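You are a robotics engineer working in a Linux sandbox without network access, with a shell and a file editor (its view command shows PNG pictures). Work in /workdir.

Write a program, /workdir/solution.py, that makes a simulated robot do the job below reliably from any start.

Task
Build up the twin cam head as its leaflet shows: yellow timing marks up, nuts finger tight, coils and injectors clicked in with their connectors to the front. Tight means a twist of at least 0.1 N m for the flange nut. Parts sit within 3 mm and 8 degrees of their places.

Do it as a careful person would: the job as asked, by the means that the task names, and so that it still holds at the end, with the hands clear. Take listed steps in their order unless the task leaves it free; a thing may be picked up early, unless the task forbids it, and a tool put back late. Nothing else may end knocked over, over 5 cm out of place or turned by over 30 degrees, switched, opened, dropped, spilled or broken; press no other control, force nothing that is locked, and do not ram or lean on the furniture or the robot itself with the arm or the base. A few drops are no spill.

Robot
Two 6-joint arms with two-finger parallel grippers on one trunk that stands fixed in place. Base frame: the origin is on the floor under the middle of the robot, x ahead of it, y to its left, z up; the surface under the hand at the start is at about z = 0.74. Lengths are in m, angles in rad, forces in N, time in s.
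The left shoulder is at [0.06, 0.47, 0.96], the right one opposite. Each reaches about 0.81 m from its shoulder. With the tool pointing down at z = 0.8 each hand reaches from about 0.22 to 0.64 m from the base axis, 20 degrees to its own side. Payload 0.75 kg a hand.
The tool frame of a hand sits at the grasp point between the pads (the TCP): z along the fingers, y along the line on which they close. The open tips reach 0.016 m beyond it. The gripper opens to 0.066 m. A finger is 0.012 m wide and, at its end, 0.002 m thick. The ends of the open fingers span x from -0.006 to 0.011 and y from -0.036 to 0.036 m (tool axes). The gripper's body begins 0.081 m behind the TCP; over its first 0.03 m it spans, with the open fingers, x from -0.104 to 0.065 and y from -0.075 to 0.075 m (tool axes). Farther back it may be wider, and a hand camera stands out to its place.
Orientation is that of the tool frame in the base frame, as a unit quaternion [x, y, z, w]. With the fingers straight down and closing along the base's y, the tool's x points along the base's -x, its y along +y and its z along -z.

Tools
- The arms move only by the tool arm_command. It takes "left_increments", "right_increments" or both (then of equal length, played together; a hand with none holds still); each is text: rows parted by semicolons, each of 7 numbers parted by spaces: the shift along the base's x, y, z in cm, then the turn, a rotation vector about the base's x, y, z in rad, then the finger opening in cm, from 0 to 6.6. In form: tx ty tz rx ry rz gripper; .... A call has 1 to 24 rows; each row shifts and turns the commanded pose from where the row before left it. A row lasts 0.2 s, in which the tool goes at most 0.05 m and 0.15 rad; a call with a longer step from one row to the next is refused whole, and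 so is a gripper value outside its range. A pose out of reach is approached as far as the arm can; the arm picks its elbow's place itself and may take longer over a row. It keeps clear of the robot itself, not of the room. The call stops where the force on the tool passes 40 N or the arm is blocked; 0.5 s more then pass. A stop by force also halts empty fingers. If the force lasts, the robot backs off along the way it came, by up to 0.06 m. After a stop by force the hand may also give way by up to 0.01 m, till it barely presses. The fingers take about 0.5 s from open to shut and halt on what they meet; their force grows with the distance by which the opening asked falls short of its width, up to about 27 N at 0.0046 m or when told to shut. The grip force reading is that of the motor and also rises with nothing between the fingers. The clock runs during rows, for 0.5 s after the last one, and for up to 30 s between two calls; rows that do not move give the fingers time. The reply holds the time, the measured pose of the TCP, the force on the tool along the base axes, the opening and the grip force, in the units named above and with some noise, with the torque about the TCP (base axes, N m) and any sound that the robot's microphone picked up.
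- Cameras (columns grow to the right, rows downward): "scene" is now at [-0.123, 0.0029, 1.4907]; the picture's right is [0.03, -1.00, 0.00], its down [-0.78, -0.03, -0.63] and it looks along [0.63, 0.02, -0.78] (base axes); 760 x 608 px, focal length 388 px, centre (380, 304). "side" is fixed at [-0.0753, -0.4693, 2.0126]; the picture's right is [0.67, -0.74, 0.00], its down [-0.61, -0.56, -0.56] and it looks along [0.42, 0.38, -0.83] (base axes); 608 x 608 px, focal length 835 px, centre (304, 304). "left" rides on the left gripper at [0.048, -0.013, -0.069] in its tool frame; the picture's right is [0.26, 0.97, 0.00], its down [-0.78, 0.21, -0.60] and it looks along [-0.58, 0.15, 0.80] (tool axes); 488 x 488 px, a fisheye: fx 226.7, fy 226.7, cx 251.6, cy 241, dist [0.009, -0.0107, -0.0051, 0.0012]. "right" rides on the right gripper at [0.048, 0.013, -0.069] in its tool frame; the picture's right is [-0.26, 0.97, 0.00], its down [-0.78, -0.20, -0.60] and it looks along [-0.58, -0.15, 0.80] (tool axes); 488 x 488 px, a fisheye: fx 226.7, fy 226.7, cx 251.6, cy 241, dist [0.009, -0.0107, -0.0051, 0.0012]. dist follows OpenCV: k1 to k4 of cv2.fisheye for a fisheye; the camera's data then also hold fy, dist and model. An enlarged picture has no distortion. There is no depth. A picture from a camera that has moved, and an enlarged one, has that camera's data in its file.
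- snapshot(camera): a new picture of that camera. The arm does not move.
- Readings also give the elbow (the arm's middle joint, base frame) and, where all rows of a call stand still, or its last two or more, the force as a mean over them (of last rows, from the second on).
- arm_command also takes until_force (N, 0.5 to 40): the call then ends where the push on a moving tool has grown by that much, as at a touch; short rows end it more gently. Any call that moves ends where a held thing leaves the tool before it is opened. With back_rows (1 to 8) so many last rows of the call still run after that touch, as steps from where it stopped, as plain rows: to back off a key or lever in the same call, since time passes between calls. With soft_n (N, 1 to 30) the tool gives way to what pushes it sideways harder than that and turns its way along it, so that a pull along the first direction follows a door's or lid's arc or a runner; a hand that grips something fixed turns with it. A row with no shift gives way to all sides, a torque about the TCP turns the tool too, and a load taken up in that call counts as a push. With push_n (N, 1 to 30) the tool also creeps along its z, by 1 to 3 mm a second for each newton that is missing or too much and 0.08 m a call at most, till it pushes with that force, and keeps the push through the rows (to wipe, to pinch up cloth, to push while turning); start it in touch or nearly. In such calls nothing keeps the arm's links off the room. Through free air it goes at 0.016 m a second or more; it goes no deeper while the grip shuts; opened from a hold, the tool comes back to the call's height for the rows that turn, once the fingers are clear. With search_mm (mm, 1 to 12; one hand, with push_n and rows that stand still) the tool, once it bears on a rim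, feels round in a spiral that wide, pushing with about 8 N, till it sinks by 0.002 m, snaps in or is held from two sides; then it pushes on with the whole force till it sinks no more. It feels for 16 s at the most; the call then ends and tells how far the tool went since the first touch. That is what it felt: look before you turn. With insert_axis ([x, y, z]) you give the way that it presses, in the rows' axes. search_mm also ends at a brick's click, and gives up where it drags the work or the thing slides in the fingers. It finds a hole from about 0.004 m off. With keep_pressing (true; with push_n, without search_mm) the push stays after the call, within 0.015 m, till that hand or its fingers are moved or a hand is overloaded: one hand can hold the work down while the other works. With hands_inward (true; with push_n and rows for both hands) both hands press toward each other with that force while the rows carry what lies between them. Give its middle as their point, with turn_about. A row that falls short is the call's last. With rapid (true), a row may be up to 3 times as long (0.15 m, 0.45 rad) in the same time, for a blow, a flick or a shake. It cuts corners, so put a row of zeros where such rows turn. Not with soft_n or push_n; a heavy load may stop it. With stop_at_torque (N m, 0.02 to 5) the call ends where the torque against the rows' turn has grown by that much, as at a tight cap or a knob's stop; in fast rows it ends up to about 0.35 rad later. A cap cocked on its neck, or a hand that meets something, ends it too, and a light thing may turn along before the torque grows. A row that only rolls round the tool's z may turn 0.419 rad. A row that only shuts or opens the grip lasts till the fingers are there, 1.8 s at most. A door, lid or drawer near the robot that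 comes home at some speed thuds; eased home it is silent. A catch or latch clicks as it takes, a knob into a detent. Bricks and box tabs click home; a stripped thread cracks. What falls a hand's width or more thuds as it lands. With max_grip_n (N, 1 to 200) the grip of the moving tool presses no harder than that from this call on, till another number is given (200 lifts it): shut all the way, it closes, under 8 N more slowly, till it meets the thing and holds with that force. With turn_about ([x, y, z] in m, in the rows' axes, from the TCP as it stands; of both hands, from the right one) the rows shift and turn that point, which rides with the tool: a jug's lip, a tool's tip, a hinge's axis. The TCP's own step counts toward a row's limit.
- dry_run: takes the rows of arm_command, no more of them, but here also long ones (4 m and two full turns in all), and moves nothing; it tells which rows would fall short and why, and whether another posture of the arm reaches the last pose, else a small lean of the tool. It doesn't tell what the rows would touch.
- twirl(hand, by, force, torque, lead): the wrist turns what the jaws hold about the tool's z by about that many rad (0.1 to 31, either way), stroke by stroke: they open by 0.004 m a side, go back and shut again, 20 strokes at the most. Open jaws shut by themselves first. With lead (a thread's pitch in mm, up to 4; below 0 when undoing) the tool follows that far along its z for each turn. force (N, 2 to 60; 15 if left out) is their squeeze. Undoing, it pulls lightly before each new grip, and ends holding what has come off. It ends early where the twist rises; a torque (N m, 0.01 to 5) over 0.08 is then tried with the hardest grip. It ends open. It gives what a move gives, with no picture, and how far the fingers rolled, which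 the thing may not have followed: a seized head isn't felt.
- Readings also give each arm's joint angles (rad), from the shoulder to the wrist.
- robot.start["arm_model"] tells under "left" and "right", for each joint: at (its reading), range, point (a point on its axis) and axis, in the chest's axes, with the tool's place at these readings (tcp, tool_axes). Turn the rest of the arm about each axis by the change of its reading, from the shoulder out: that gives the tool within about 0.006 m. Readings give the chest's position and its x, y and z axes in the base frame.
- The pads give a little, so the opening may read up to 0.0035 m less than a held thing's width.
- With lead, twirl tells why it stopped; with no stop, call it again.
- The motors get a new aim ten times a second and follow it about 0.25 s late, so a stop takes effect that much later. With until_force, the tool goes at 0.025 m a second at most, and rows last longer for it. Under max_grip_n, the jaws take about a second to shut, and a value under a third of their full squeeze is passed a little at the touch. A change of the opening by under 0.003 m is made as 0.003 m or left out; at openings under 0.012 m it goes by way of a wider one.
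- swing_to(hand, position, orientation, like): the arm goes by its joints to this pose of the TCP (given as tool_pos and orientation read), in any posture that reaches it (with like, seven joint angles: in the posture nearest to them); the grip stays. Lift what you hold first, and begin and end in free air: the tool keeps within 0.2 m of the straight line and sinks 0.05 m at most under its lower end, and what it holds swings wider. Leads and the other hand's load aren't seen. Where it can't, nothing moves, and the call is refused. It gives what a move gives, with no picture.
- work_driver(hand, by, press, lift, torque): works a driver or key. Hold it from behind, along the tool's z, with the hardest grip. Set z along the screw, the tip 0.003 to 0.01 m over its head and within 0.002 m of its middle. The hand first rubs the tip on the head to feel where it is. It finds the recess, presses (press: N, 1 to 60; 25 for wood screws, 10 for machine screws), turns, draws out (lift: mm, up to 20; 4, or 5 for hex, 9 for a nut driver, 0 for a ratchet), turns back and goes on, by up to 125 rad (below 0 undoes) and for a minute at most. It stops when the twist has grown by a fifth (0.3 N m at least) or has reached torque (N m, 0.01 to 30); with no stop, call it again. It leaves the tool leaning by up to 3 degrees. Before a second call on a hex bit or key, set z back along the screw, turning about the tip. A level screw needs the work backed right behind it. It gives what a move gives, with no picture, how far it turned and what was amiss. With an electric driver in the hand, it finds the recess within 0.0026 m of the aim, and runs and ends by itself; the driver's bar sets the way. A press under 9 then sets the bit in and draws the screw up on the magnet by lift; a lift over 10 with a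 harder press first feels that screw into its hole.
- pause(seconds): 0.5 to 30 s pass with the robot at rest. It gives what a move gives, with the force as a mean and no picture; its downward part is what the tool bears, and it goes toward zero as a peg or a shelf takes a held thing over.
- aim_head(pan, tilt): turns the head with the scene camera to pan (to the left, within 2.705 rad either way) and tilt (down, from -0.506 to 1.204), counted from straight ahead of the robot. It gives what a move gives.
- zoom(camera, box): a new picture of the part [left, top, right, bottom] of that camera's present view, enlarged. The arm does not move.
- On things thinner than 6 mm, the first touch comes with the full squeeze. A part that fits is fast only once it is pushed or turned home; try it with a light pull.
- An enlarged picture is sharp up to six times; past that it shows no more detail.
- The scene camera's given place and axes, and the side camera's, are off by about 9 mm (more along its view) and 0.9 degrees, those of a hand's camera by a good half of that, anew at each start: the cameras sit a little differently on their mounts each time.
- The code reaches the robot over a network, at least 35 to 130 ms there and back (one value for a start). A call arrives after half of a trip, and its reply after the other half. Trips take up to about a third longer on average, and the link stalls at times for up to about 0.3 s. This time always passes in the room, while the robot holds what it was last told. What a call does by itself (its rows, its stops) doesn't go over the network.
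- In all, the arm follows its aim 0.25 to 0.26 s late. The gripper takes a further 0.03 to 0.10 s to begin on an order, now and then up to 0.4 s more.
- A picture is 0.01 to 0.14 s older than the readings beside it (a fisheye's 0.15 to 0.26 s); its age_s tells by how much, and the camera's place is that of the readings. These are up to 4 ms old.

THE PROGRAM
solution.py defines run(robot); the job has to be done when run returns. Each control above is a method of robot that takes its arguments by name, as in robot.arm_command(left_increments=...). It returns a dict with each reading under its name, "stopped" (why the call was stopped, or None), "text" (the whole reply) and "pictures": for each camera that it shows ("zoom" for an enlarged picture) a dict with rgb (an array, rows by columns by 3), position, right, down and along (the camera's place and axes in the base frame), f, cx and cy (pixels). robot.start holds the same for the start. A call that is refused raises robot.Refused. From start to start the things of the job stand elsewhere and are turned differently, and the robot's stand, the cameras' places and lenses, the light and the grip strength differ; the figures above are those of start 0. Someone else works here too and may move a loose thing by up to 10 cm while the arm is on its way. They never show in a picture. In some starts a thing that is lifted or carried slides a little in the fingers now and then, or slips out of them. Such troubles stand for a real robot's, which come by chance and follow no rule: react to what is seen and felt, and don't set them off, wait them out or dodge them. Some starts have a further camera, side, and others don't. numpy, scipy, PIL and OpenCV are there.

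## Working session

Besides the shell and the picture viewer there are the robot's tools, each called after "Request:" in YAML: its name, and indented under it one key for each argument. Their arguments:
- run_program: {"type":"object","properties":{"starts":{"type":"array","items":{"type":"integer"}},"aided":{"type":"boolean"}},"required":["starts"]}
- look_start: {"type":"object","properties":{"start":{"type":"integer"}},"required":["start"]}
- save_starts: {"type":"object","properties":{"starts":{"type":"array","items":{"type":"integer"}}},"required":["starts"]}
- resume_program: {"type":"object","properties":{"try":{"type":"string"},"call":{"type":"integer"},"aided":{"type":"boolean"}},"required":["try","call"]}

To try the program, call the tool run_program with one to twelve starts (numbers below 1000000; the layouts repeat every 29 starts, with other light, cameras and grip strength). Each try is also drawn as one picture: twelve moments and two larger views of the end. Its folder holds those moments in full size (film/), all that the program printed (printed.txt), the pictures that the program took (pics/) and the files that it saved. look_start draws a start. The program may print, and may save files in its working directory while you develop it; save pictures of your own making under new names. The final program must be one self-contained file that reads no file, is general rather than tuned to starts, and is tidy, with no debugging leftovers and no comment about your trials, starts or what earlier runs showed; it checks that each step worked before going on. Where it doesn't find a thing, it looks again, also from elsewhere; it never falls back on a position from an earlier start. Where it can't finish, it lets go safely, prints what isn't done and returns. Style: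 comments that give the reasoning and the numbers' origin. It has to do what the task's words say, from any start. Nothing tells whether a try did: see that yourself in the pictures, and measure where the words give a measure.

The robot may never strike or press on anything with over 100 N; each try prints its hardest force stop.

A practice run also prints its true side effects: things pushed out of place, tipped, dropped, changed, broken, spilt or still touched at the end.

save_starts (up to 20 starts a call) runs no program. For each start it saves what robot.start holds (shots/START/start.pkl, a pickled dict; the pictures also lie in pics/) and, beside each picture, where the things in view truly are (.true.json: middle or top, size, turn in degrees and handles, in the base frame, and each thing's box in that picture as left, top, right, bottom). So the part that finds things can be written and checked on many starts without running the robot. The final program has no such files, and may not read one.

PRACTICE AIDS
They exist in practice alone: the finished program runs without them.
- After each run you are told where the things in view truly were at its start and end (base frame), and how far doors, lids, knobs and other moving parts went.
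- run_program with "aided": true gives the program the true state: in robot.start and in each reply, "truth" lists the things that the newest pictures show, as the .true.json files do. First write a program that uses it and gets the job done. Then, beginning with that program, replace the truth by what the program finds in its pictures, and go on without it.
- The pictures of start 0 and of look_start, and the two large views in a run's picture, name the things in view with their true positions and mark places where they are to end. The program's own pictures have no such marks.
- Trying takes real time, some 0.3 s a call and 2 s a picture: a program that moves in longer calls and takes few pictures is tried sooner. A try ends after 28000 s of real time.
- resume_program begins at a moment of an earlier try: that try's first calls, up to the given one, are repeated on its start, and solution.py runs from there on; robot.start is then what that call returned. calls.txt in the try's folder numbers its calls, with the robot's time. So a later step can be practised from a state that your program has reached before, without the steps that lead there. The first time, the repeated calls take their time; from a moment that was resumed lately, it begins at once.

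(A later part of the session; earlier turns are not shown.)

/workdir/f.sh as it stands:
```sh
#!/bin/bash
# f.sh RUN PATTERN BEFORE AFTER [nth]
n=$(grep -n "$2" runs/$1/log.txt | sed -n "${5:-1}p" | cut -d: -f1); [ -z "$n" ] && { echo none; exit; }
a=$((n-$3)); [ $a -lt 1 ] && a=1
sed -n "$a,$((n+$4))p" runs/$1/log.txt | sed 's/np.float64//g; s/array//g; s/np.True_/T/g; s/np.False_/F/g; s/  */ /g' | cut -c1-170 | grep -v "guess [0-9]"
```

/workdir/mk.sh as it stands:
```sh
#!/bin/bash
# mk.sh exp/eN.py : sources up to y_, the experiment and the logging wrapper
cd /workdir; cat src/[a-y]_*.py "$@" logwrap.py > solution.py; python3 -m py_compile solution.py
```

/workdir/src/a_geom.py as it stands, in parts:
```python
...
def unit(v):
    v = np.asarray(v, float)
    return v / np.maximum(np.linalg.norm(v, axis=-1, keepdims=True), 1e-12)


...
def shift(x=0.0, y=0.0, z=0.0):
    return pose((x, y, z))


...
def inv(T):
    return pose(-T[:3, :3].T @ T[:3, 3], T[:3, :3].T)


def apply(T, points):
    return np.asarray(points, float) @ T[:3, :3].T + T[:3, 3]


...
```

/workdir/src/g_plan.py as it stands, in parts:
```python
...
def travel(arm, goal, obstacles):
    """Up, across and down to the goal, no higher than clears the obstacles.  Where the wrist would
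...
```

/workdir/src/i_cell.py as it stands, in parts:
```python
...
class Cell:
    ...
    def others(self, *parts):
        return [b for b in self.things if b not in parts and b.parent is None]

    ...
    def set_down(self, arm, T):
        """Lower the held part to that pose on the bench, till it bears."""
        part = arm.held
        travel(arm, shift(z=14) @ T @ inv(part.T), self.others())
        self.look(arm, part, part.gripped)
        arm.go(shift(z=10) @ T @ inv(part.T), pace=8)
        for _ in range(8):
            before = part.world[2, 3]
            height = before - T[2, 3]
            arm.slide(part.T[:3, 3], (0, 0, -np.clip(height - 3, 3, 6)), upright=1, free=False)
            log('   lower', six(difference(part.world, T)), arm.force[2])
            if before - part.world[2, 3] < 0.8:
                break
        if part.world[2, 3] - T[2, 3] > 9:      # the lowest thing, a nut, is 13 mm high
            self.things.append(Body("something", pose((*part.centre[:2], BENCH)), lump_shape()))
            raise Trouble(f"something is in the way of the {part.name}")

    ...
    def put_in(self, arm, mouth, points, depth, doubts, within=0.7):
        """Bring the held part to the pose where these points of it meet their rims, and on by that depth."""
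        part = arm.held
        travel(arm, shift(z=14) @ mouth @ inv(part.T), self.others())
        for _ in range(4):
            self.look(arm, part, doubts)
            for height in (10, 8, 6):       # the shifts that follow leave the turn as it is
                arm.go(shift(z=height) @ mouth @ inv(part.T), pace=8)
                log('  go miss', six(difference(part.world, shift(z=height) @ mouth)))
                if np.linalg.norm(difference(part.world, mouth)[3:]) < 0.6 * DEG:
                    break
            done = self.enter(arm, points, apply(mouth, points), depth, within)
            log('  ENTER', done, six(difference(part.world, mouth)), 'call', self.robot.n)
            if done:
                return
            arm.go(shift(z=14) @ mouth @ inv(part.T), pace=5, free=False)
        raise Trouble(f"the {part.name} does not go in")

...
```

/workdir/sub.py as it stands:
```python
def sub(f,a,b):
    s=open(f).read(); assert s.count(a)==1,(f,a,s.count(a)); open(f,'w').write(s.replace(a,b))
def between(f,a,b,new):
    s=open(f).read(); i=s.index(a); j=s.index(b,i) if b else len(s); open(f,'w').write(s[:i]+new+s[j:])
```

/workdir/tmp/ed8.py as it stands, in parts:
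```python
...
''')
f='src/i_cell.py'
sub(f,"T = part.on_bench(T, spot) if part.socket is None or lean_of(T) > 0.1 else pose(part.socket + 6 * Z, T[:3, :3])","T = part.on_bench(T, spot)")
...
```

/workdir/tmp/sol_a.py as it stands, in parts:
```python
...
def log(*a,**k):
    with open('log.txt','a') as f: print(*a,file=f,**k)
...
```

Request:
run_program:
  starts: [58,59,61,62,63,68,69,70]
  aided: true

```text
start 58: the program ran to its end; ended at 1210 s after 757 calls; force stops 0; side effects: none; picture: runs/063_start58/film.png
truly, at the start (base frame, m): bucket tappet middle [0.525, 0.325, 0.755], turned -90.0 degrees; bucket tappet middle [0.525, 0.377, 0.755], turned -90.0 degrees; bucket tappet middle [0.525, 0.429, 0.755], turned -90.0 degrees; bucket tappet middle [0.525, 0.481, 0.755], turned -90.0 degrees; bucket tappet middle [0.581, 0.325, 0.755], turned -90.0 degrees; bucket tappet middle [0.581, 0.377, 0.755], turned -90.0 degrees; bucket tappet middle [0.581, 0.429, 0.755], turned -90.0 degrees; bucket tappet middle [0.581, 0.481, 0.755], turned -90.0 degrees; blue banded camshaft middle [0.619, -0.18, 0.773], turned -90.0 degrees; red banded camshaft middle [0.683, -0.18, 0.773], turned -90.0 degrees; bearing bridge middle [0.46, -0.064, 0.749], turned -8.0 degrees; bearing bridge middle [0.545, -0.1, 0.749], turned 2.0 degrees; flange nut middle [0.435, -0.249, 0.746], turned -79.0 degrees; flange nut middle [0.452, -0.297, 0.746], turned -50.0 degrees; flange nut middle [0.5, -0.233, 0.746], turned -56.0 degrees; flange nut middle [0.385, -0.308, 0.746], turned -127.0 degrees
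truly, at the end (base frame, m): bucket tappet middle [0.525, 0.325, 0.755], turned -90.0 degrees; bucket tappet middle [0.525, 0.377, 0.755], turned -90.0 degrees; bucket tappet middle [0.525, 0.429, 0.755], turned -90.0 degrees; bucket tappet middle [0.525, 0.481, 0.755], turned -90.0 degrees; bucket tappet middle [0.581, 0.325, 0.755], turned -90.0 degrees; bucket tappet middle [0.581, 0.377, 0.755], turned -90.0 degrees; bucket tappet middle [0.581, 0.429, 0.755], turned -90.0 degrees; bucket tappet middle [0.581, 0.481, 0.755], turned -90.0 degrees; blue banded camshaft middle [0.55, 0.13, 0.85], turned -90.0 degrees; red banded camshaft middle [0.64, 0.131, 0.85], turned -90.0 degrees; bearing bridge middle [0.595, 0.03, 0.859], turned 90.0 degrees; bearing bridge middle [0.595, 0.22, 0.859], turned 90.0 degrees; flange nut middle [0.525, 0.03, 0.882], turned 48.0 degrees; flange nut middle [0.665, 0.22, 0.882], turned 128.0 degrees; flange nut middle [0.525, 0.22, 0.882], turned 62.0 degrees; flange nut middle [0.665, 0.03, 0.882], turned 175.0 degrees
ALL DONE []

start 59: the program ran to its end; ended at 1130 s after 701 calls; force stops 0; side effects: none; picture: runs/063_start59/film.png
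truly, at the start (base frame, m): bucket tappet middle [0.525, 0.325, 0.755], turned -90.0 degrees; bucket tappet middle [0.525, 0.377, 0.755], turned -90.0 degrees; bucket tappet middle [0.525, 0.429, 0.755], turned -90.0 degrees; bucket tappet middle [0.525, 0.481, 0.755], turned -90.0 degrees; bucket tappet middle [0.581, 0.325, 0.755], turned -90.0 degrees; bucket tappet middle [0.581, 0.377, 0.755], turned -90.0 degrees; bucket tappet middle [0.581, 0.429, 0.755], turned -90.0 degrees; bucket tappet middle [0.581, 0.481, 0.755], turned -90.0 degrees; blue banded camshaft middle [0.619, -0.18, 0.773], turned -90.0 degrees; red banded camshaft middle [0.683, -0.18, 0.773], turned -90.0 degrees; bearing bridge middle [0.557, -0.137, 0.749], turned 0.0 degrees; bearing bridge middle [0.431, -0.155, 0.749], turned -35.0 degrees; flange nut middle [0.543, -0.243, 0.746], turned -82.0 degrees; flange nut middle [0.621, -0.342, 0.746], turned -93.0 degrees; flange nut middle [0.541, -0.296, 0.746], turned -98.0 degrees; flange nut middle [0.37, -0.285, 0.746], turned -67.0 degrees
truly, at the end (base frame, m): bucket tappet middle [0.525, 0.325, 0.755], turned -90.0 degrees; bucket tappet middle [0.525, 0.377, 0.755], turned -90.0 degrees; bucket tappet middle [0.525, 0.429, 0.755], turned -90.0 degrees; bucket tappet middle [0.525, 0.481, 0.755], turned -90.0 degrees; bucket tappet middle [0.581, 0.325, 0.755], turned -90.0 degrees; bucket tappet middle [0.581, 0.377, 0.755], turned -90.0 degrees; bucket tappet middle [0.581, 0.429, 0.755], turned -90.0 degrees; bucket tappet middle [0.581, 0.481, 0.755], turned -90.0 degrees; blue banded camshaft middle [0.55, 0.13, 0.85], turned -90.0 degrees; red banded camshaft middle [0.64, 0.13, 0.85], turned -90.0 degrees; bearing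 bridge middle [0.595, 0.22, 0.859], turned 90.0 degrees; bearing bridge middle [0.595, 0.03, 0.859], turned 90.0 degrees; flange nut middle [0.665, 0.22, 0.882], turned 128.0 degrees; flange nut middle [0.525, 0.22, 0.882], turned 121.0 degrees; flange nut middle [0.525, 0.03, 0.882], turned -14.0 degrees; flange nut middle [0.665, 0.03, 0.882], turned 114.0 degrees
ALL DONE []

start 61: the program ran to its end; ended at 1448 s after 937 calls; force stops 1, the hardest at 40 N; side effects: none; picture: runs/063_start61/film.png
truly, at the start (base frame, m): bucket tappet middle [0.525, 0.325, 0.755], turned -90.0 degrees; bucket tappet middle [0.525, 0.377, 0.755], turned -90.0 degrees; bucket tappet middle [0.525, 0.429, 0.755], turned -90.0 degrees; bucket tappet middle [0.525, 0.481, 0.755], turned -90.0 degrees; bucket tappet middle [0.581, 0.325, 0.755], turned -90.0 degrees; bucket tappet middle [0.581, 0.377, 0.755], turned -90.0 degrees; bucket tappet middle [0.581, 0.429, 0.755], turned -90.0 degrees; bucket tappet middle [0.581, 0.481, 0.755], turned -90.0 degrees; blue banded camshaft middle [0.619, -0.18, 0.773], turned -90.0 degrees; red banded camshaft middle [0.683, -0.18, 0.773], turned -90.0 degrees; bearing bridge middle [0.425, -0.143, 0.749], turned 4.0 degrees; bearing bridge middle [0.485, -0.119, 0.749], turned 3.0 degrees; flange nut middle [0.562, -0.176, 0.746], turned -108.0 degrees; flange nut middle [0.56, -0.287, 0.746], turned -100.0 degrees; flange nut middle [0.471, -0.276, 0.746], turned -98.0 degrees; flange nut middle [0.495, -0.321, 0.746], turned -88.0 degrees
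truly, at the end (base frame, m): bucket tappet middle [0.525, 0.325, 0.755], turned -90.0 degrees; bucket tappet middle [0.525, 0.377, 0.755], turned -90.0 degrees; bucket tappet middle [0.525, 0.429, 0.755], turned -90.0 degrees; bucket tappet middle [0.525, 0.481, 0.755], turned -90.0 degrees; bucket tappet middle [0.581, 0.325, 0.755], turned -90.0 degrees; bucket tappet middle [0.581, 0.377, 0.755], turned -90.0 degrees; bucket tappet middle [0.581, 0.429, 0.755], turned -90.0 degrees; bucket tappet middle [0.581, 0.481, 0.755], turned -90.0 degrees; blue banded camshaft middle [0.55, 0.131, 0.85], turned -90.0 degrees; red banded camshaft middle [0.64, 0.13, 0.85], turned -90.0 degrees; bearing bridge middle [0.595, 0.03, 0.859], turned 90.0 degrees; bearing bridge middle [0.595, 0.22, 0.859], turned 90.0 degrees; flange nut middle [0.525, 0.22, 0.882], turned 1.0 degrees; flange nut middle [0.665, 0.22, 0.882], turned 127.0 degrees; flange nut middle [0.665, 0.03, 0.882], turned -126.0 degrees; flange nut middle [0.525, 0.03, 0.882], turned 105.0 degrees
ALL DONE []

start 62: the program ran to its end; ended at 1532 s after 865 calls; force stops 0; side effects: none; picture: runs/063_start62/film.png
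truly, at the start (base frame, m): bucket tappet middle [0.525, 0.325, 0.755], turned -90.0 degrees; bucket tappet middle [0.525, 0.377, 0.755], turned -90.0 degrees; bucket tappet middle [0.525, 0.429, 0.755], turned -90.0 degrees; bucket tappet middle [0.525, 0.481, 0.755], turned -90.0 degrees; bucket tappet middle [0.581, 0.325, 0.755], turned -90.0 degrees; bucket tappet middle [0.581, 0.377, 0.755], turned -90.0 degrees; bucket tappet middle [0.581, 0.429, 0.755], turned -90.0 degrees; bucket tappet middle [0.581, 0.481, 0.755], turned -90.0 degrees; blue banded camshaft middle [0.619, -0.18, 0.773], turned -90.0 degrees; red banded camshaft middle [0.683, -0.18, 0.773], turned -90.0 degrees; bearing bridge middle [0.447, -0.023, 0.749], turned -8.0 degrees; bearing bridge middle [0.55, -0.105, 0.749], turned 0.0 degrees; flange nut middle [0.454, -0.212, 0.746], turned -63.0 degrees; flange nut middle [0.563, -0.345, 0.746], turned -70.0 degrees; flange nut middle [0.47, -0.273, 0.746], turned -112.0 degrees; flange nut middle [0.561, -0.29, 0.746], turned -56.0 degrees
truly, at the end (base frame, m): bucket tappet middle [0.525, 0.325, 0.755], turned -90.0 degrees; bucket tappet middle [0.525, 0.377, 0.755], turned -90.0 degrees; bucket tappet middle [0.525, 0.429, 0.755], turned -90.0 degrees; bucket tappet middle [0.525, 0.481, 0.755], turned -90.0 degrees; bucket tappet middle [0.581, 0.325, 0.755], turned -90.0 degrees; bucket tappet middle [0.581, 0.377, 0.755], turned -90.0 degrees; bucket tappet middle [0.581, 0.429, 0.755], turned -90.0 degrees; bucket tappet middle [0.581, 0.481, 0.755], turned -90.0 degrees; blue banded camshaft middle [0.55, 0.131, 0.85], turned -90.0 degrees; red banded camshaft middle [0.64, 0.131, 0.85], turned -90.0 degrees; bearing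 bridge middle [0.595, 0.03, 0.859], turned 90.0 degrees; bearing bridge middle [0.594, 0.22, 0.859], turned 90.0 degrees; flange nut middle [0.665, 0.03, 0.882], turned 174.0 degrees; flange nut middle [0.665, 0.22, 0.882], turned 127.0 degrees; flange nut middle [0.525, 0.03, 0.882], turned -74.0 degrees; flange nut middle [0.525, 0.22, 0.882], turned 121.0 degrees
ALL DONE []

start 63: the program ran to its end; ended at 1502 s after 901 calls; force stops 0; side effects: none; picture: runs/063_start63/film.png
truly, at the start (base frame, m): bucket tappet middle [0.525, 0.325, 0.755], turned -90.0 degrees; bucket tappet middle [0.525, 0.377, 0.755], turned -90.0 degrees; bucket tappet middle [0.525, 0.429, 0.755], turned -90.0 degrees; bucket tappet middle [0.525, 0.481, 0.755], turned -90.0 degrees; bucket tappet middle [0.581, 0.325, 0.755], turned -90.0 degrees; bucket tappet middle [0.581, 0.377, 0.755], turned -90.0 degrees; bucket tappet middle [0.581, 0.429, 0.755], turned -90.0 degrees; bucket tappet middle [0.581, 0.481, 0.755], turned -90.0 degrees; blue banded camshaft middle [0.619, -0.18, 0.773], turned -90.0 degrees; red banded camshaft middle [0.683, -0.18, 0.773], turned -90.0 degrees; bearing bridge middle [0.45, -0.068, 0.749], turned 0.0 degrees; bearing bridge middle [0.516, -0.11, 0.749], turned -16.0 degrees; flange nut middle [0.553, -0.219, 0.746], turned -112.0 degrees; flange nut middle [0.507, -0.339, 0.746], turned -104.0 degrees; flange nut middle [0.41, -0.129, 0.746], turned -71.0 degrees; flange nut middle [0.501, -0.219, 0.746], turned -52.0 degrees
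truly, at the end (base frame, m): bucket tappet middle [0.525, 0.325, 0.755], turned -90.0 degrees; bucket tappet middle [0.525, 0.377, 0.755], turned -90.0 degrees; bucket tappet middle [0.525, 0.429, 0.755], turned -90.0 degrees; bucket tappet middle [0.525, 0.481, 0.755], turned -90.0 degrees; bucket tappet middle [0.581, 0.325, 0.755], turned -90.0 degrees; bucket tappet middle [0.581, 0.377, 0.755], turned -90.0 degrees; bucket tappet middle [0.581, 0.429, 0.755], turned -90.0 degrees; bucket tappet middle [0.581, 0.481, 0.755], turned -90.0 degrees; blue banded camshaft middle [0.55, 0.13, 0.85], turned -90.0 degrees; red banded camshaft middle [0.64, 0.13, 0.85], turned -90.0 degrees; bearing bridge middle [0.594, 0.03, 0.859], turned 90.0 degrees; bearing bridge middle [0.595, 0.22, 0.859], turned 90.0 degrees; flange nut middle [0.525, 0.22, 0.882], turned 3.0 degrees; flange nut middle [0.665, 0.22, 0.882], turned 68.0 degrees; flange nut middle [0.665, 0.03, 0.882], turned 55.0 degrees; flange nut middle [0.525, 0.03, 0.882], turned -12.0 degrees
ALL DONE []

start 68: the program ran to its end; ended at 1301 s after 771 calls; force stops 0; side effects: none; picture: runs/063_start68/film.png
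truly, at the start (base frame, m): bucket tappet middle [0.525, 0.325, 0.755], turned -90.0 degrees; bucket tappet middle [0.525, 0.377, 0.755], turned -90.0 degrees; bucket tappet middle [0.525, 0.429, 0.755], turned -90.0 degrees; bucket tappet middle [0.525, 0.481, 0.755], turned -90.0 degrees; bucket tappet middle [0.581, 0.325, 0.755], turned -90.0 degrees; bucket tappet middle [0.581, 0.377, 0.755], turned -90.0 degrees; bucket tappet middle [0.581, 0.429, 0.755], turned -90.0 degrees; bucket tappet middle [0.581, 0.481, 0.755], turned -90.0 degrees; blue banded camshaft middle [0.619, -0.18, 0.773], turned -90.0 degrees; red banded camshaft middle [0.683, -0.18, 0.773], turned -90.0 degrees; bearing bridge middle [0.473, -0.126, 0.749], turned -1.0 degrees; bearing bridge middle [0.531, -0.121, 0.749], turned -3.0 degrees; flange nut middle [0.546, -0.26, 0.746], turned -106.0 degrees; flange nut middle [0.614, -0.337, 0.746], turned -107.0 degrees; flange nut middle [0.4, -0.183, 0.746], turned -73.0 degrees; flange nut middle [0.429, -0.265, 0.746], turned -59.0 degrees
truly, at the end (base frame, m): bucket tappet middle [0.525, 0.325, 0.755], turned -90.0 degrees; bucket tappet middle [0.525, 0.377, 0.755], turned -90.0 degrees; bucket tappet middle [0.525, 0.429, 0.755], turned -90.0 degrees; bucket tappet middle [0.525, 0.481, 0.755], turned -90.0 degrees; bucket tappet middle [0.581, 0.325, 0.755], turned -90.0 degrees; bucket tappet middle [0.581, 0.377, 0.755], turned -90.0 degrees; bucket tappet middle [0.581, 0.429, 0.755], turned -90.0 degrees; bucket tappet middle [0.581, 0.481, 0.755], turned -90.0 degrees; blue banded camshaft middle [0.55, 0.13, 0.85], turned -90.0 degrees; red banded camshaft middle [0.64, 0.13, 0.85], turned -90.0 degrees; bearing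 bridge middle [0.595, 0.03, 0.859], turned 90.0 degrees; bearing bridge middle [0.596, 0.22, 0.859], turned 90.0 degrees; flange nut middle [0.665, 0.22, 0.882], turned 10.0 degrees; flange nut middle [0.525, 0.22, 0.882], turned 2.0 degrees; flange nut middle [0.665, 0.03, 0.882], turned -5.0 degrees; flange nut middle [0.525, 0.03, 0.882], turned -12.0 degrees
ALL DONE []

start 69: the program ran to its end; ended at 1384 s after 794 calls; force stops 0; side effects: none; picture: runs/063_start69/film.png
truly, at the start (base frame, m): bucket tappet middle [0.525, 0.325, 0.755], turned -90.0 degrees; bucket tappet middle [0.525, 0.377, 0.755], turned -90.0 degrees; bucket tappet middle [0.525, 0.429, 0.755], turned -90.0 degrees; bucket tappet middle [0.525, 0.481, 0.755], turned -90.0 degrees; bucket tappet middle [0.58, 0.324, 0.755], turned -83.0 degrees; bucket tappet middle [0.581, 0.377, 0.755], turned -90.0 degrees; bucket tappet middle [0.581, 0.429, 0.755], turned -90.0 degrees; bucket tappet middle [0.581, 0.481, 0.755], turned -90.0 degrees; blue banded camshaft middle [0.619, -0.18, 0.773], turned -90.0 degrees; red banded camshaft middle [0.683, -0.18, 0.773], turned -90.0 degrees; bearing bridge middle [0.557, -0.113, 0.749], turned 3.0 degrees; bearing bridge middle [0.413, -0.006, 0.749], turned 3.0 degrees; flange nut middle [0.451, -0.16, 0.746], turned -102.0 degrees; flange nut middle [0.47, -0.309, 0.746], turned -67.0 degrees; flange nut middle [0.509, -0.229, 0.746], turned -66.0 degrees; flange nut middle [0.525, -0.309, 0.746], turned -121.0 degrees
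truly, at the end (base frame, m): bucket tappet middle [0.525, 0.325, 0.755], turned -90.0 degrees; bucket tappet middle [0.525, 0.377, 0.755], turned -90.0 degrees; bucket tappet middle [0.525, 0.429, 0.755], turned -90.0 degrees; bucket tappet middle [0.525, 0.481, 0.755], turned -90.0 degrees; bucket tappet middle [0.58, 0.324, 0.755], turned -83.0 degrees; bucket tappet middle [0.581, 0.377, 0.755], turned -90.0 degrees; bucket tappet middle [0.581, 0.429, 0.755], turned -90.0 degrees; bucket tappet middle [0.581, 0.481, 0.755], turned -90.0 degrees; blue banded camshaft middle [0.55, 0.131, 0.85], turned -90.0 degrees; red banded camshaft middle [0.64, 0.13, 0.85], turned -90.0 degrees; bearing bridge middle [0.595, 0.22, 0.859], turned 90.0 degrees; bearing bridge middle [0.595, 0.03, 0.859], turned 90.0 degrees; flange nut middle [0.665, 0.03, 0.882], turned 53.0 degrees; flange nut middle [0.525, 0.03, 0.882], turned 46.0 degrees; flange nut middle [0.665, 0.22, 0.882], turned 8.0 degrees; flange nut middle [0.525, 0.22, 0.882], turned 1.0 degrees
ALL DONE []

start 70: the program ran to its end; ended at 1989 s after 1133 calls; force stops 0; side effects: none; picture: runs/063_start70/film.png
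truly, at the start (base frame, m): bucket tappet middle [0.525, 0.325, 0.755], turned -90.0 degrees; bucket tappet middle [0.525, 0.377, 0.755], turned -90.0 degrees; bucket tappet middle [0.525, 0.429, 0.755], turned -90.0 degrees; bucket tappet middle [0.525, 0.481, 0.755], turned -90.0 degrees; bucket tappet middle [0.581, 0.325, 0.755], turned -90.0 degrees; bucket tappet middle [0.581, 0.377, 0.755], turned -90.0 degrees; bucket tappet middle [0.581, 0.429, 0.755], turned -90.0 degrees; bucket tappet middle [0.581, 0.481, 0.755], turned -90.0 degrees; blue banded camshaft middle [0.619, -0.18, 0.773], turned -90.0 degrees; red banded camshaft middle [0.683, -0.18, 0.773], turned -90.0 degrees; bearing bridge middle [0.425, -0.091, 0.749], turned -20.0 degrees; bearing bridge middle [0.503, -0.091, 0.749], turned 12.0 degrees; flange nut middle [0.446, -0.215, 0.746], turned -101.0 degrees; flange nut middle [0.509, -0.339, 0.746], turned -91.0 degrees; flange nut middle [0.546, -0.233, 0.746], turned -93.0 degrees; flange nut middle [0.472, -0.282, 0.746], turned -96.0 degrees
truly, at the end (base frame, m): bucket tappet middle [0.525, 0.325, 0.755], turned -90.0 degrees; bucket tappet middle [0.525, 0.377, 0.755], turned -90.0 degrees; bucket tappet middle [0.525, 0.429, 0.755], turned -90.0 degrees; bucket tappet middle [0.525, 0.481, 0.755], turned -90.0 degrees; bucket tappet middle [0.581, 0.325, 0.755], turned -90.0 degrees; bucket tappet middle [0.581, 0.377, 0.755], turned -90.0 degrees; bucket tappet middle [0.581, 0.429, 0.755], turned -90.0 degrees; bucket tappet middle [0.581, 0.481, 0.755], turned -90.0 degrees; blue banded camshaft middle [0.55, 0.13, 0.85], turned -90.0 degrees; red banded camshaft middle [0.64, 0.129, 0.85], turned -90.0 degrees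; bearing bridge middle [0.594, 0.03, 0.859], turned 90.0 degrees; bearing bridge middle [0.595, 0.22, 0.859], turned -90.0 degrees; flange nut middle [0.665, 0.03, 0.882], turned 54.0 degrees; flange nut middle [0.665, 0.22, 0.882], turned 127.0 degrees; flange nut middle [0.525, 0.22, 0.882], turned 62.0 degrees; flange nut middle [0.525, 0.03, 0.882], turned 107.0 degrees
ALL DONE []
```

```bash
cd /workdir; rm -rf runs/063_*/pics; python3 ep.py 063_start{58,59,61,62,63,68,69,70} | cut -c1-220; grep -h TROUBLE runs/063*/log.txt | sed 's/(.*//' | sort | uniq -c | sort -rn; grep -h "ENTER" runs/063_start*/log.txt | awk '{print $2}' | sort | uniq -c
```

```text
58 L32 camshaft from 635,-172,806 F.84(628,-173,781|0) put4 NG F.82(341,1,767|0)
58 L155 bridge from 430,-40,763 F.83(456,-47,749|0) put0
58 L235 bridge from 341,0,767 F.91(341,1,749|0)
58 L284 nut from 395,-303,765 F.67(377,-326,748|98) put30 F.77(343,0,746|0)
58 L351 nut from 445,-242,767 F.69(462,-218,748|96) put20 F.77(343,1,746|0) NG F.80(343,1,746|0)
58 L433 nut from 339,0,753 F.78(338,2,746|0)
58 L478 nut from 339,0,749 F.78(339,0,746|0)
59 L53 camshaft from 347,1,798 F.76(345,12,768|14)
59 L101 camshaft from 482,-171,817 F.77(465,-173,767|0) put4
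59 L234 bridge from 437,89,893 F.80(421,79,749|0)
59 L283 nut from 370,-276,766 F.72(370,-277,746|0) put0
59 L344 nut from 433,-133,758 F.71(454,-165,746|0) put0
59 L405 nut from 474,-153,763 F.74(499,-183,746|0) put0
59 L464 nut from 443,-123,798 F.64(466,-153,746|0) put0
61 L204 bridge from 428,-69,764 F.85(456,-89,749|0) put0
61 L370 nut from 393,340,766 F.66(393,340,746|0) put0
61 L452 nut from 492,-318,766 F.64(490,-319,746|0) put0
61 L513 nut from 513,-221,765 F.64(531,-247,746|0) put0
61 L588 nut from 560,-173,766 F.68(572,-165,746|0) NG F.67(572,-165,746|0) put0
62 L81 camshaft from 693,-175,814 NS F.81(692,-176,777|58) put40 F.80(334,3,767|23)
62 L173 bridge from 451,-16,775 F.81(455,-18,749|0) put0
62 L236 bridge from 552,-100,766 F.92(552,-101,749|0) put0
62 L317 nut from 344,2,764 F.79(344,2,746|0) NI put0 put0
62 L474 nut from 567,-340,765 F.70(566,-339,746|0) put0
62 L535 nut from 388,-59,753 F.73(419,-100,746|0) put0
63 L32 camshaft from 633,-173,807 F.78(631,-173,778|51) put20 F.74(345,-1,767|30)
63 L94 camshaft from 697,-172,810 F.79(690,-172,780|0) put4
63 L181 bridge from 401,12,889 F.92(373,19,749|0)
63 L250 bridge from 344,4,766 F.73(343,5,746|164) NG F.72(345,7,745|162) NH F.88(343,4,749|0)
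63 L361 nut from 371,-49,757 F.70(380,-63,746|0)
63 L407 nut from 465,-159,760 F.75(490,-189,746|0) put0
63 L469 nut from 380,-80,754 F.70(405,-130,746|0) put0
63 L548 nut from 342,5,763 F.71(342,6,746|0)
68 L79 camshaft from 699,-174,808 NS F.84(706,-172,783|66) put60 F.81(297,-1,766|31) put4
68 L297 nut from 350,-32,756 F.66(350,-74,746|102) put10 F.70(336,0,746|0)
68 L416 nut from 502,-266,766 F.73(501,-266,746|0) put0
69 L33 camshaft from 425,-108,810 F.82(448,-131,774|30) F.70(442,-160,746|0) put4
69 L124 camshaft from 683,-182,813 F.79(682,-183,776|70) put60 F.77(313,21,767|33)
69 L252 bridge from 419,-41,759 F.87(448,-54,749|0)
69 L300 nut from 400,-93,761 F.70(417,-120,746|0) put0
69 L378 nut from 341,3,765 F.72(342,7,746|0)
69 L454 nut from 362,52,765 F.71(362,51,746|0)
69 L515 nut from 343,2,765 F.76(346,-19,746|0)
70 L34 camshaft from 482,-171,821 F.78(485,-173,772|44) F.85(528,-81,749|0) F.89(387,-71,749|0) F.65(482,-274,746|0) put4 WAY put4
70 L159 camshaft from 639,-170,810 NS NS F.82(698,-170,769|133) put110 F.79(425,80,754|147) put80 F.78(364,336,766|34)
70 L321 bridge from 407,-63,889 F.79(335,-84,751|91) put90 F.84(363,82,750|91) put90 F.81(371,339,750|91) put35 F.88(365,332,749|0) put0 NW F.87(437,376,749|0)
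70 L478 bridge from 531,-81,770 F.95(529,-85,749|0) put0 slip F.95(367,83,749|0)
70 L562 nut from 380,1,754 F.78(380,0,746|0)
70 L649 nut from 479,-226,761 F.71(493,-265,746|0) put0
70 L708 nut from 406,-36,755 F.68(418,-62,746|0)
     28 TROUBLE the nut slipped out of the fingers 
     12 TROUBLE the bridge slipped out of the fingers 
     11 TROUBLE the camshaft slipped out of the fingers 
      4 TROUBLE the camshaft is nowhere to be seen 
      3 TROUBLE the fingers do not get to the nut 
      2 TROUBLE the nut is not where it was 
      2 TROUBLE the nut does not go in 
      1 TROUBLE the nut is not on its stud 
      1 TROUBLE the fingers do not get to the camshaft 
      1 TROUBLE the fingers do not get to the bridge 
      1 TROUBLE the bridge is not where it was 
      1 TROUBLE something is in the way of the camshaft 
      1 TROUBLE no hand can get at the bridge 
     14 False
     49 True
```

```bash
cd /workdir && cat > tmp/en.py <<'E'
import sys,glob,re,collections
for pat in sys.argv[1:]:
    C=collections.defaultdict(list)
    for f in sorted(glob.glob('runs/%s*/log.txt'%pat)):
        for l in open(f):
            if l.startswith('====='): k=re.sub(r'\s+',' ',l[6:l.index('attempt')]); v=[float(x) for x in re.findall(r'-?\d+\.?',k[k.index('['):])]; k=k.split()[0]+(' far' if v[0]>20 else ' near' if v[0]<-20 else '')
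            if 'ENTER' in l: C[k].append('True' in l)
    print(pat,{k:'%d/%d'%(len(v)-sum(v),len(v)) for k,v in C.items()})
E
python3 tmp/en.py 055 060 061 063; ./f.sh 063_start62 "does not go in" 32 0 1
```

```text
055 {'fit_tappet far': '4/52', 'fit_tappet near': '3/50', 'fit_bridge': '5/28', 'fit_nut far': '8/28', 'fit_nut near': '1/21', 'click_in near': '2/22', 'click_in': '0/22'}
060 {'fit_tappet far': '0/23', 'fit_tappet near': '2/24', 'click_in': '19/63', 'click_in near': '8/20'}
061 {'click_in near': '0/6', 'click_in': '1/8'}
063 {'fit_bridge': '4/20', 'fit_nut far': '10/27', 'fit_nut near': '0/16'}
 [v058] look nut marks 0.69 part 0.64 0.65 [-0.37 -0. 0.39 -0.19 -0.32 0.1 ] hand [-0.05 0.05 0.1 0.02 -0.03 0.02]
 go miss [ 0.23 -0.46 -0.01 -0.13 -0.03 0.08]
 poised [-0.17 0.08 2.77]
 down [ 0.82 -1.12 -0.39] 3.5
 down [ 0.92 -1.18 -0.3 ] 3.6
 ENTER False [ 0.72 -1.03 -0.3 -0.36 -1.06 -0.13] call 534
 [v059] look nut marks 0.68 part 0.61 0.57 [ 0.07 -0.73 0.42 0.01 -0.26 0.25] hand [-0.34 0.02 0.26 0.13 -0.15 0.02]
 go miss [ 0.3 0.62 -0.39 0.17 -0.21 -0.05]
 poised [-0.14 0.03 2.7 ]
 down [ 1.43 -1.01 0.51] 4.9
 down [ 1.14 -0.88 0.54] 2.8
 ENTER False [ 0.93 -0.74 0.54 -0.12 -0.65 0.19] call 547
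 [v060] look nut marks 0.7 part 0.61 0.59 [ 0.09 0.02 0. 0.02 -0.1 -0.25] hand [ 0.03 -0.06 -0.04 0.01 -0.03 0.01]
 go miss [ 0.24 -0.21 -1.04 0.05 0.02 -0.01]
 poised [ 0.5 -0.32 2. ]
 down [ 0.78 -0.77 0.38] 3.6
 down [ 1.02 -0.89 0.41] 3.0
 ENTER False [ 0.82 -0.75 0.41 -0.28 -0.43 -0.05] call 556
 [v061] look nut marks 0.72 part 0.63 0.61 [ 0.13 0.01 0.03 -0. -0.05 -0.29] hand [-0.17 0.04 0.16 0.02 -0.08 0.01]
 go miss [-0.21 0.76 -1.1 -0.21 0.08 0.06]
 poised [-0.41 0.18 2.08]
 down [ 0.9 -0.94 0.68] 3.3
 down [ 1.39 -1.29 0.83] 3.4
 ENTER False [ 1.19 -1.15 0.83 -1.51 -1.73 -0.14] call 570
TROUBLE the nut does not go in ('v062', ([664., 30., 894.]), [(([667., 30., 894.]), 2, 115.0), (([ 561., -290., 746.]), 0, -56.0)])
```

```bash
cd /workdir && cat > tmp/en2.py <<'E'
import sys,glob,re,collections,numpy as np
C=collections.defaultdict(list)
for pat in sys.argv[1:]:
    for f in sorted(glob.glob('runs/%s*/log.txt'%pat)):
        for l in open(f):
            if l.startswith('====='): 
                k=re.sub(r'\s+',' ',l[6:l.index('attempt')]); v=[float(x) for x in re.findall(r'-?\d+\.?',k[k.index('['):])]; k=k.split()[0]+(' far' if v[0]>20 else ' near' if v[0]<-20 else '')
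                r=np.array([595+v[0]-60,125+v[1]-470]); r=r/np.linalg.norm(r)
            if 'poised' in l: p=np.array([float(x) for x in l[l.index('[')+1:l.index(']')].split()]).reshape(-1,3).mean(0); first=None
            if l.strip().startswith('down') and first is None: first=np.array([float(x) for x in l[l.index('[')+1:l.index(']')].split()]).reshape(-1,3).mean(0)
            if 'ENTER' in l and first is not None: C[k].append(('True' in l,p[:2]@r,r[0]*p[1]-r[1]*p[0],first[:2]@r,r[0]*first[1]-r[1]*first[0]))
for k,v in C.items():
    v=np.array(v); ok=v[:,0]>0; print(k,len(v),ok.mean().round(2),'ok',v[ok,1:].mean(0).round(2),v[ok,1:].std(0).round(2),'fail',v[~ok,1:].mean(0).round(2),v[~ok,1:].std(0).round(2))
    for c in (1,2):
        print('   ',' '.join('%.1f:%d/%d'%(a,ok[(v[:,c]>=a)&(v[:,c]<a+.3)].sum(),((v[:,c]>=a)&(v[:,c]<a+.3)).sum()) for a in np.arange(-.9,.9,.3)))
E
python3 tmp/en2.py 04 05 063 2>/dev/null
```

```text
(no output)
```

```bash
cd /workdir && ls runs | sed 's/_start.*//' | uniq -c | tail -22 | tr -s ' ' | tr '\n' ';'; python3 tmp/en2.py 05 063 2>&1 | tail -24
```

```text
 1 042; 1 043; 1 044; 1 045; 12 046; 1 047; 1 048; 1 049; 4 050; 1 051; 4 052; 12 053; 6 054; 12 055; 8 056; 1 057; 1 058; 1 059; 6 060; 4 061; 1 062; 8 063;Traceback (most recent call last):
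  File "/workdir/tmp/en2.py", line 11, in <module>
    if 'ENTER' in l and first is not None: C[k].append(('True' in l,p[:2]@r,r[0]*p[1]-r[1]*p[0],first[:2]@r,r[0]*first[1]-r[1]*first[0]))
                                             ^
NameError: name 'k' is not defined
```

```bash
cd /workdir && python3 tmp/en2.py 046 050 052 053 054 055 056 063 2>&1 | tail -24
```

```text
Traceback (most recent call last):
  File "/workdir/tmp/en2.py", line 7, in <module>
    k=re.sub(r'\s+',' ',l[6:l.index('attempt')]); v=[float(x) for x in re.findall(r'-?\d+\.?',k[k.index('['):])]; k=k.split()[0]+(' far' if v[0]>20 else ' near' if v[0]<-20 else '')
                                                                                                ~~~~~~~^^^^^
ValueError: substring not found
```

```bash
cd /workdir && python3 tmp/en2.py 050 052 053 054 055 056 063 2>&1 | tail -24
```

```text
Traceback (most recent call last):
  File "/workdir/tmp/en2.py", line 11, in <module>
    if 'ENTER' in l and first is not None: C[k].append(('True' in l,p[:2]@r,r[0]*p[1]-r[1]*p[0],first[:2]@r,r[0]*first[1]-r[1]*first[0]))
                                             ^
NameError: name 'k' is not defined
```

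```bash
cd /workdir && python3 tmp/en2.py 052 053 054 055 056 063 2>&1 | tail -24 || true; python3 tmp/en2.py 053 055 056 063 2>&1 | tail -24
```

```text
Traceback (most recent call last):
  File "/workdir/tmp/en2.py", line 7, in <module>
    k=re.sub(r'\s+',' ',l[6:l.index('attempt')]); v=[float(x) for x in re.findall(r'-?\d+\.?',k[k.index('['):])]; k=k.split()[0]+(' far' if v[0]>20 else ' near' if v[0]<-20 else '')
                                                                                                ~~~~~~~^^^^^
ValueError: substring not found
fit_tappet far 121 0.95 ok [-0.12 -0.12  0.42 -0.06] [0.34 0.35 0.54 0.3 ] fail [0.29 0.05 1.73 0.1 ] [0.62 0.43 0.56 0.55]
    -0.9:6/6 -0.6:31/31 -0.3:38/41 -0.0:25/27 0.3:13/13 0.6:2/2
    -0.9:6/6 -0.6:29/30 -0.3:34/37 -0.0:26/27 0.3:15/15 0.6:2/3
fit_tappet near 117 0.97 ok [ 0.01 -0.01  0.46  0.01] [0.36 0.36 0.54 0.31] fail [ 0.23 -0.19  2.41  0.21] [0.05 0.26 0.71 0.34]
    -0.9:2/2 -0.6:20/20 -0.3:35/35 -0.0:31/34 0.3:22/22 0.6:2/2
    -0.9:4/4 -0.6:21/22 -0.3:30/31 -0.0:31/32 0.3:25/25 0.6:1/1
fit_bridge 76 0.8 ok [ 0.04 -0.    0.39 -0.08] [0.36 0.41 0.53 0.35] fail [-0.02  0.07  0.55 -0.18] [0.41 0.36 0.61 0.4 ]
    -0.9:1/1 -0.6:12/14 -0.3:17/20 -0.0:14/21 0.3:15/17 0.6:2/2
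    -0.9:5/6 -0.6:11/13 -0.3:17/17 -0.0:12/21 0.3:14/15 0.6:1/3
fit_nut far 83 0.72 ok [-0.16 -0.02  0.47 -0.05] [0.54 0.32 0.77 0.42] fail [-0.32 -0.14  1.04 -0.46] [0.57 0.46 0.82 0.98]
    -0.9:1/1 -0.6:11/18 -0.3:20/28 -0.0:12/16 0.3:9/10 0.6:1/1
    -0.9:2/3 -0.6:10/12 -0.3:18/25 -0.0:23/30 0.3:6/9 0.6:0/0
fit_nut near 56 0.98 ok [-0.01 -0.02  0.46  0.13] [0.28 0.3  0.43 0.26] fail [0.44 0.34 1.36 0.14] [0. 0. 0. 0.]
    -0.9:0/0 -0.6:10/10 -0.3:20/20 -0.0:16/16 0.3:9/10 0.6:0/0
    -0.9:1/1 -0.6:10/10 -0.3:18/18 -0.0:18/18 0.3:7/8 0.6:1/1
click_in near 116 0.67 ok [-0.04 -0.02  0.31  0.03] [0.36 0.3  0.81 0.55] fail [ 0.35 -0.3   1.83  0.01] [0.93 0.85 1.15 1.29]
    -0.9:2/3 -0.6:16/21 -0.3:21/31 -0.0:27/34 0.3:10/13 0.6:0/2
    -0.9:1/5 -0.6:9/12 -0.3:29/35 -0.0:26/36 0.3:11/18 0.6:0/2
click_in 52 0.96 ok [-0.12 -0.08  0.42  0.12] [0.35 0.29 0.47 0.42] fail [ 0.12 -0.17  1.   -0.7 ] [0.31 0.1  0.08 0.05]
    -0.9:1/1 -0.6:11/11 -0.3:18/19 -0.0:14/14 0.3:2/3 0.6:2/2
    -0.9:0/0 -0.6:13/13 -0.3:20/22 -0.0:11/11 0.3:5/5 0.6:1/1
```

```bash
cd /workdir && python3 - <<'E'
from sub import *
sub('src/i_cell.py','''        part = arm.held
        local = apply(part.T, points)
        # A touch at the rim skids outwards, which leads in only from the near side.
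        rims = rims - 0.25 * unit((arm.hand.T[:3, 3] - arm.kinematics.shoulder) * (1, 1, 0))
''','''        local = apply(arm.held.T, points)
''')
sub('src/i_cell.py','''        part = arm.held
        travel(arm, shift(z=14) @ mouth @ inv(part.T), self.others())
        for _ in range(4):
''','''        part, outwards = arm.held, unit((mouth[:3, 3] - arm.kinematics.shoulder) * (1, 1, 0))
        travel(arm, shift(z=14) @ mouth @ inv(part.T), self.others())
        # A touch at the rim skids outwards, which leads in only from the near side.  That is also the
        # direction in which the camera is the least sure, so further tries spread along it.
        for beyond in (-0.25, 0.2, -0.7, 0.6):
''')
sub('src/i_cell.py','''apply(mouth, points), depth, within)''','''apply(mouth, points) + beyond * outwards, depth, within)''')
E
cat exp/full.py; ./mk.sh exp/base.py exp/full.py
```

```text
def experiment(robot):
    c=Job(robot); c.survey(); c.calibrate(); checkpoint(c,'cal'); whole(c)
```

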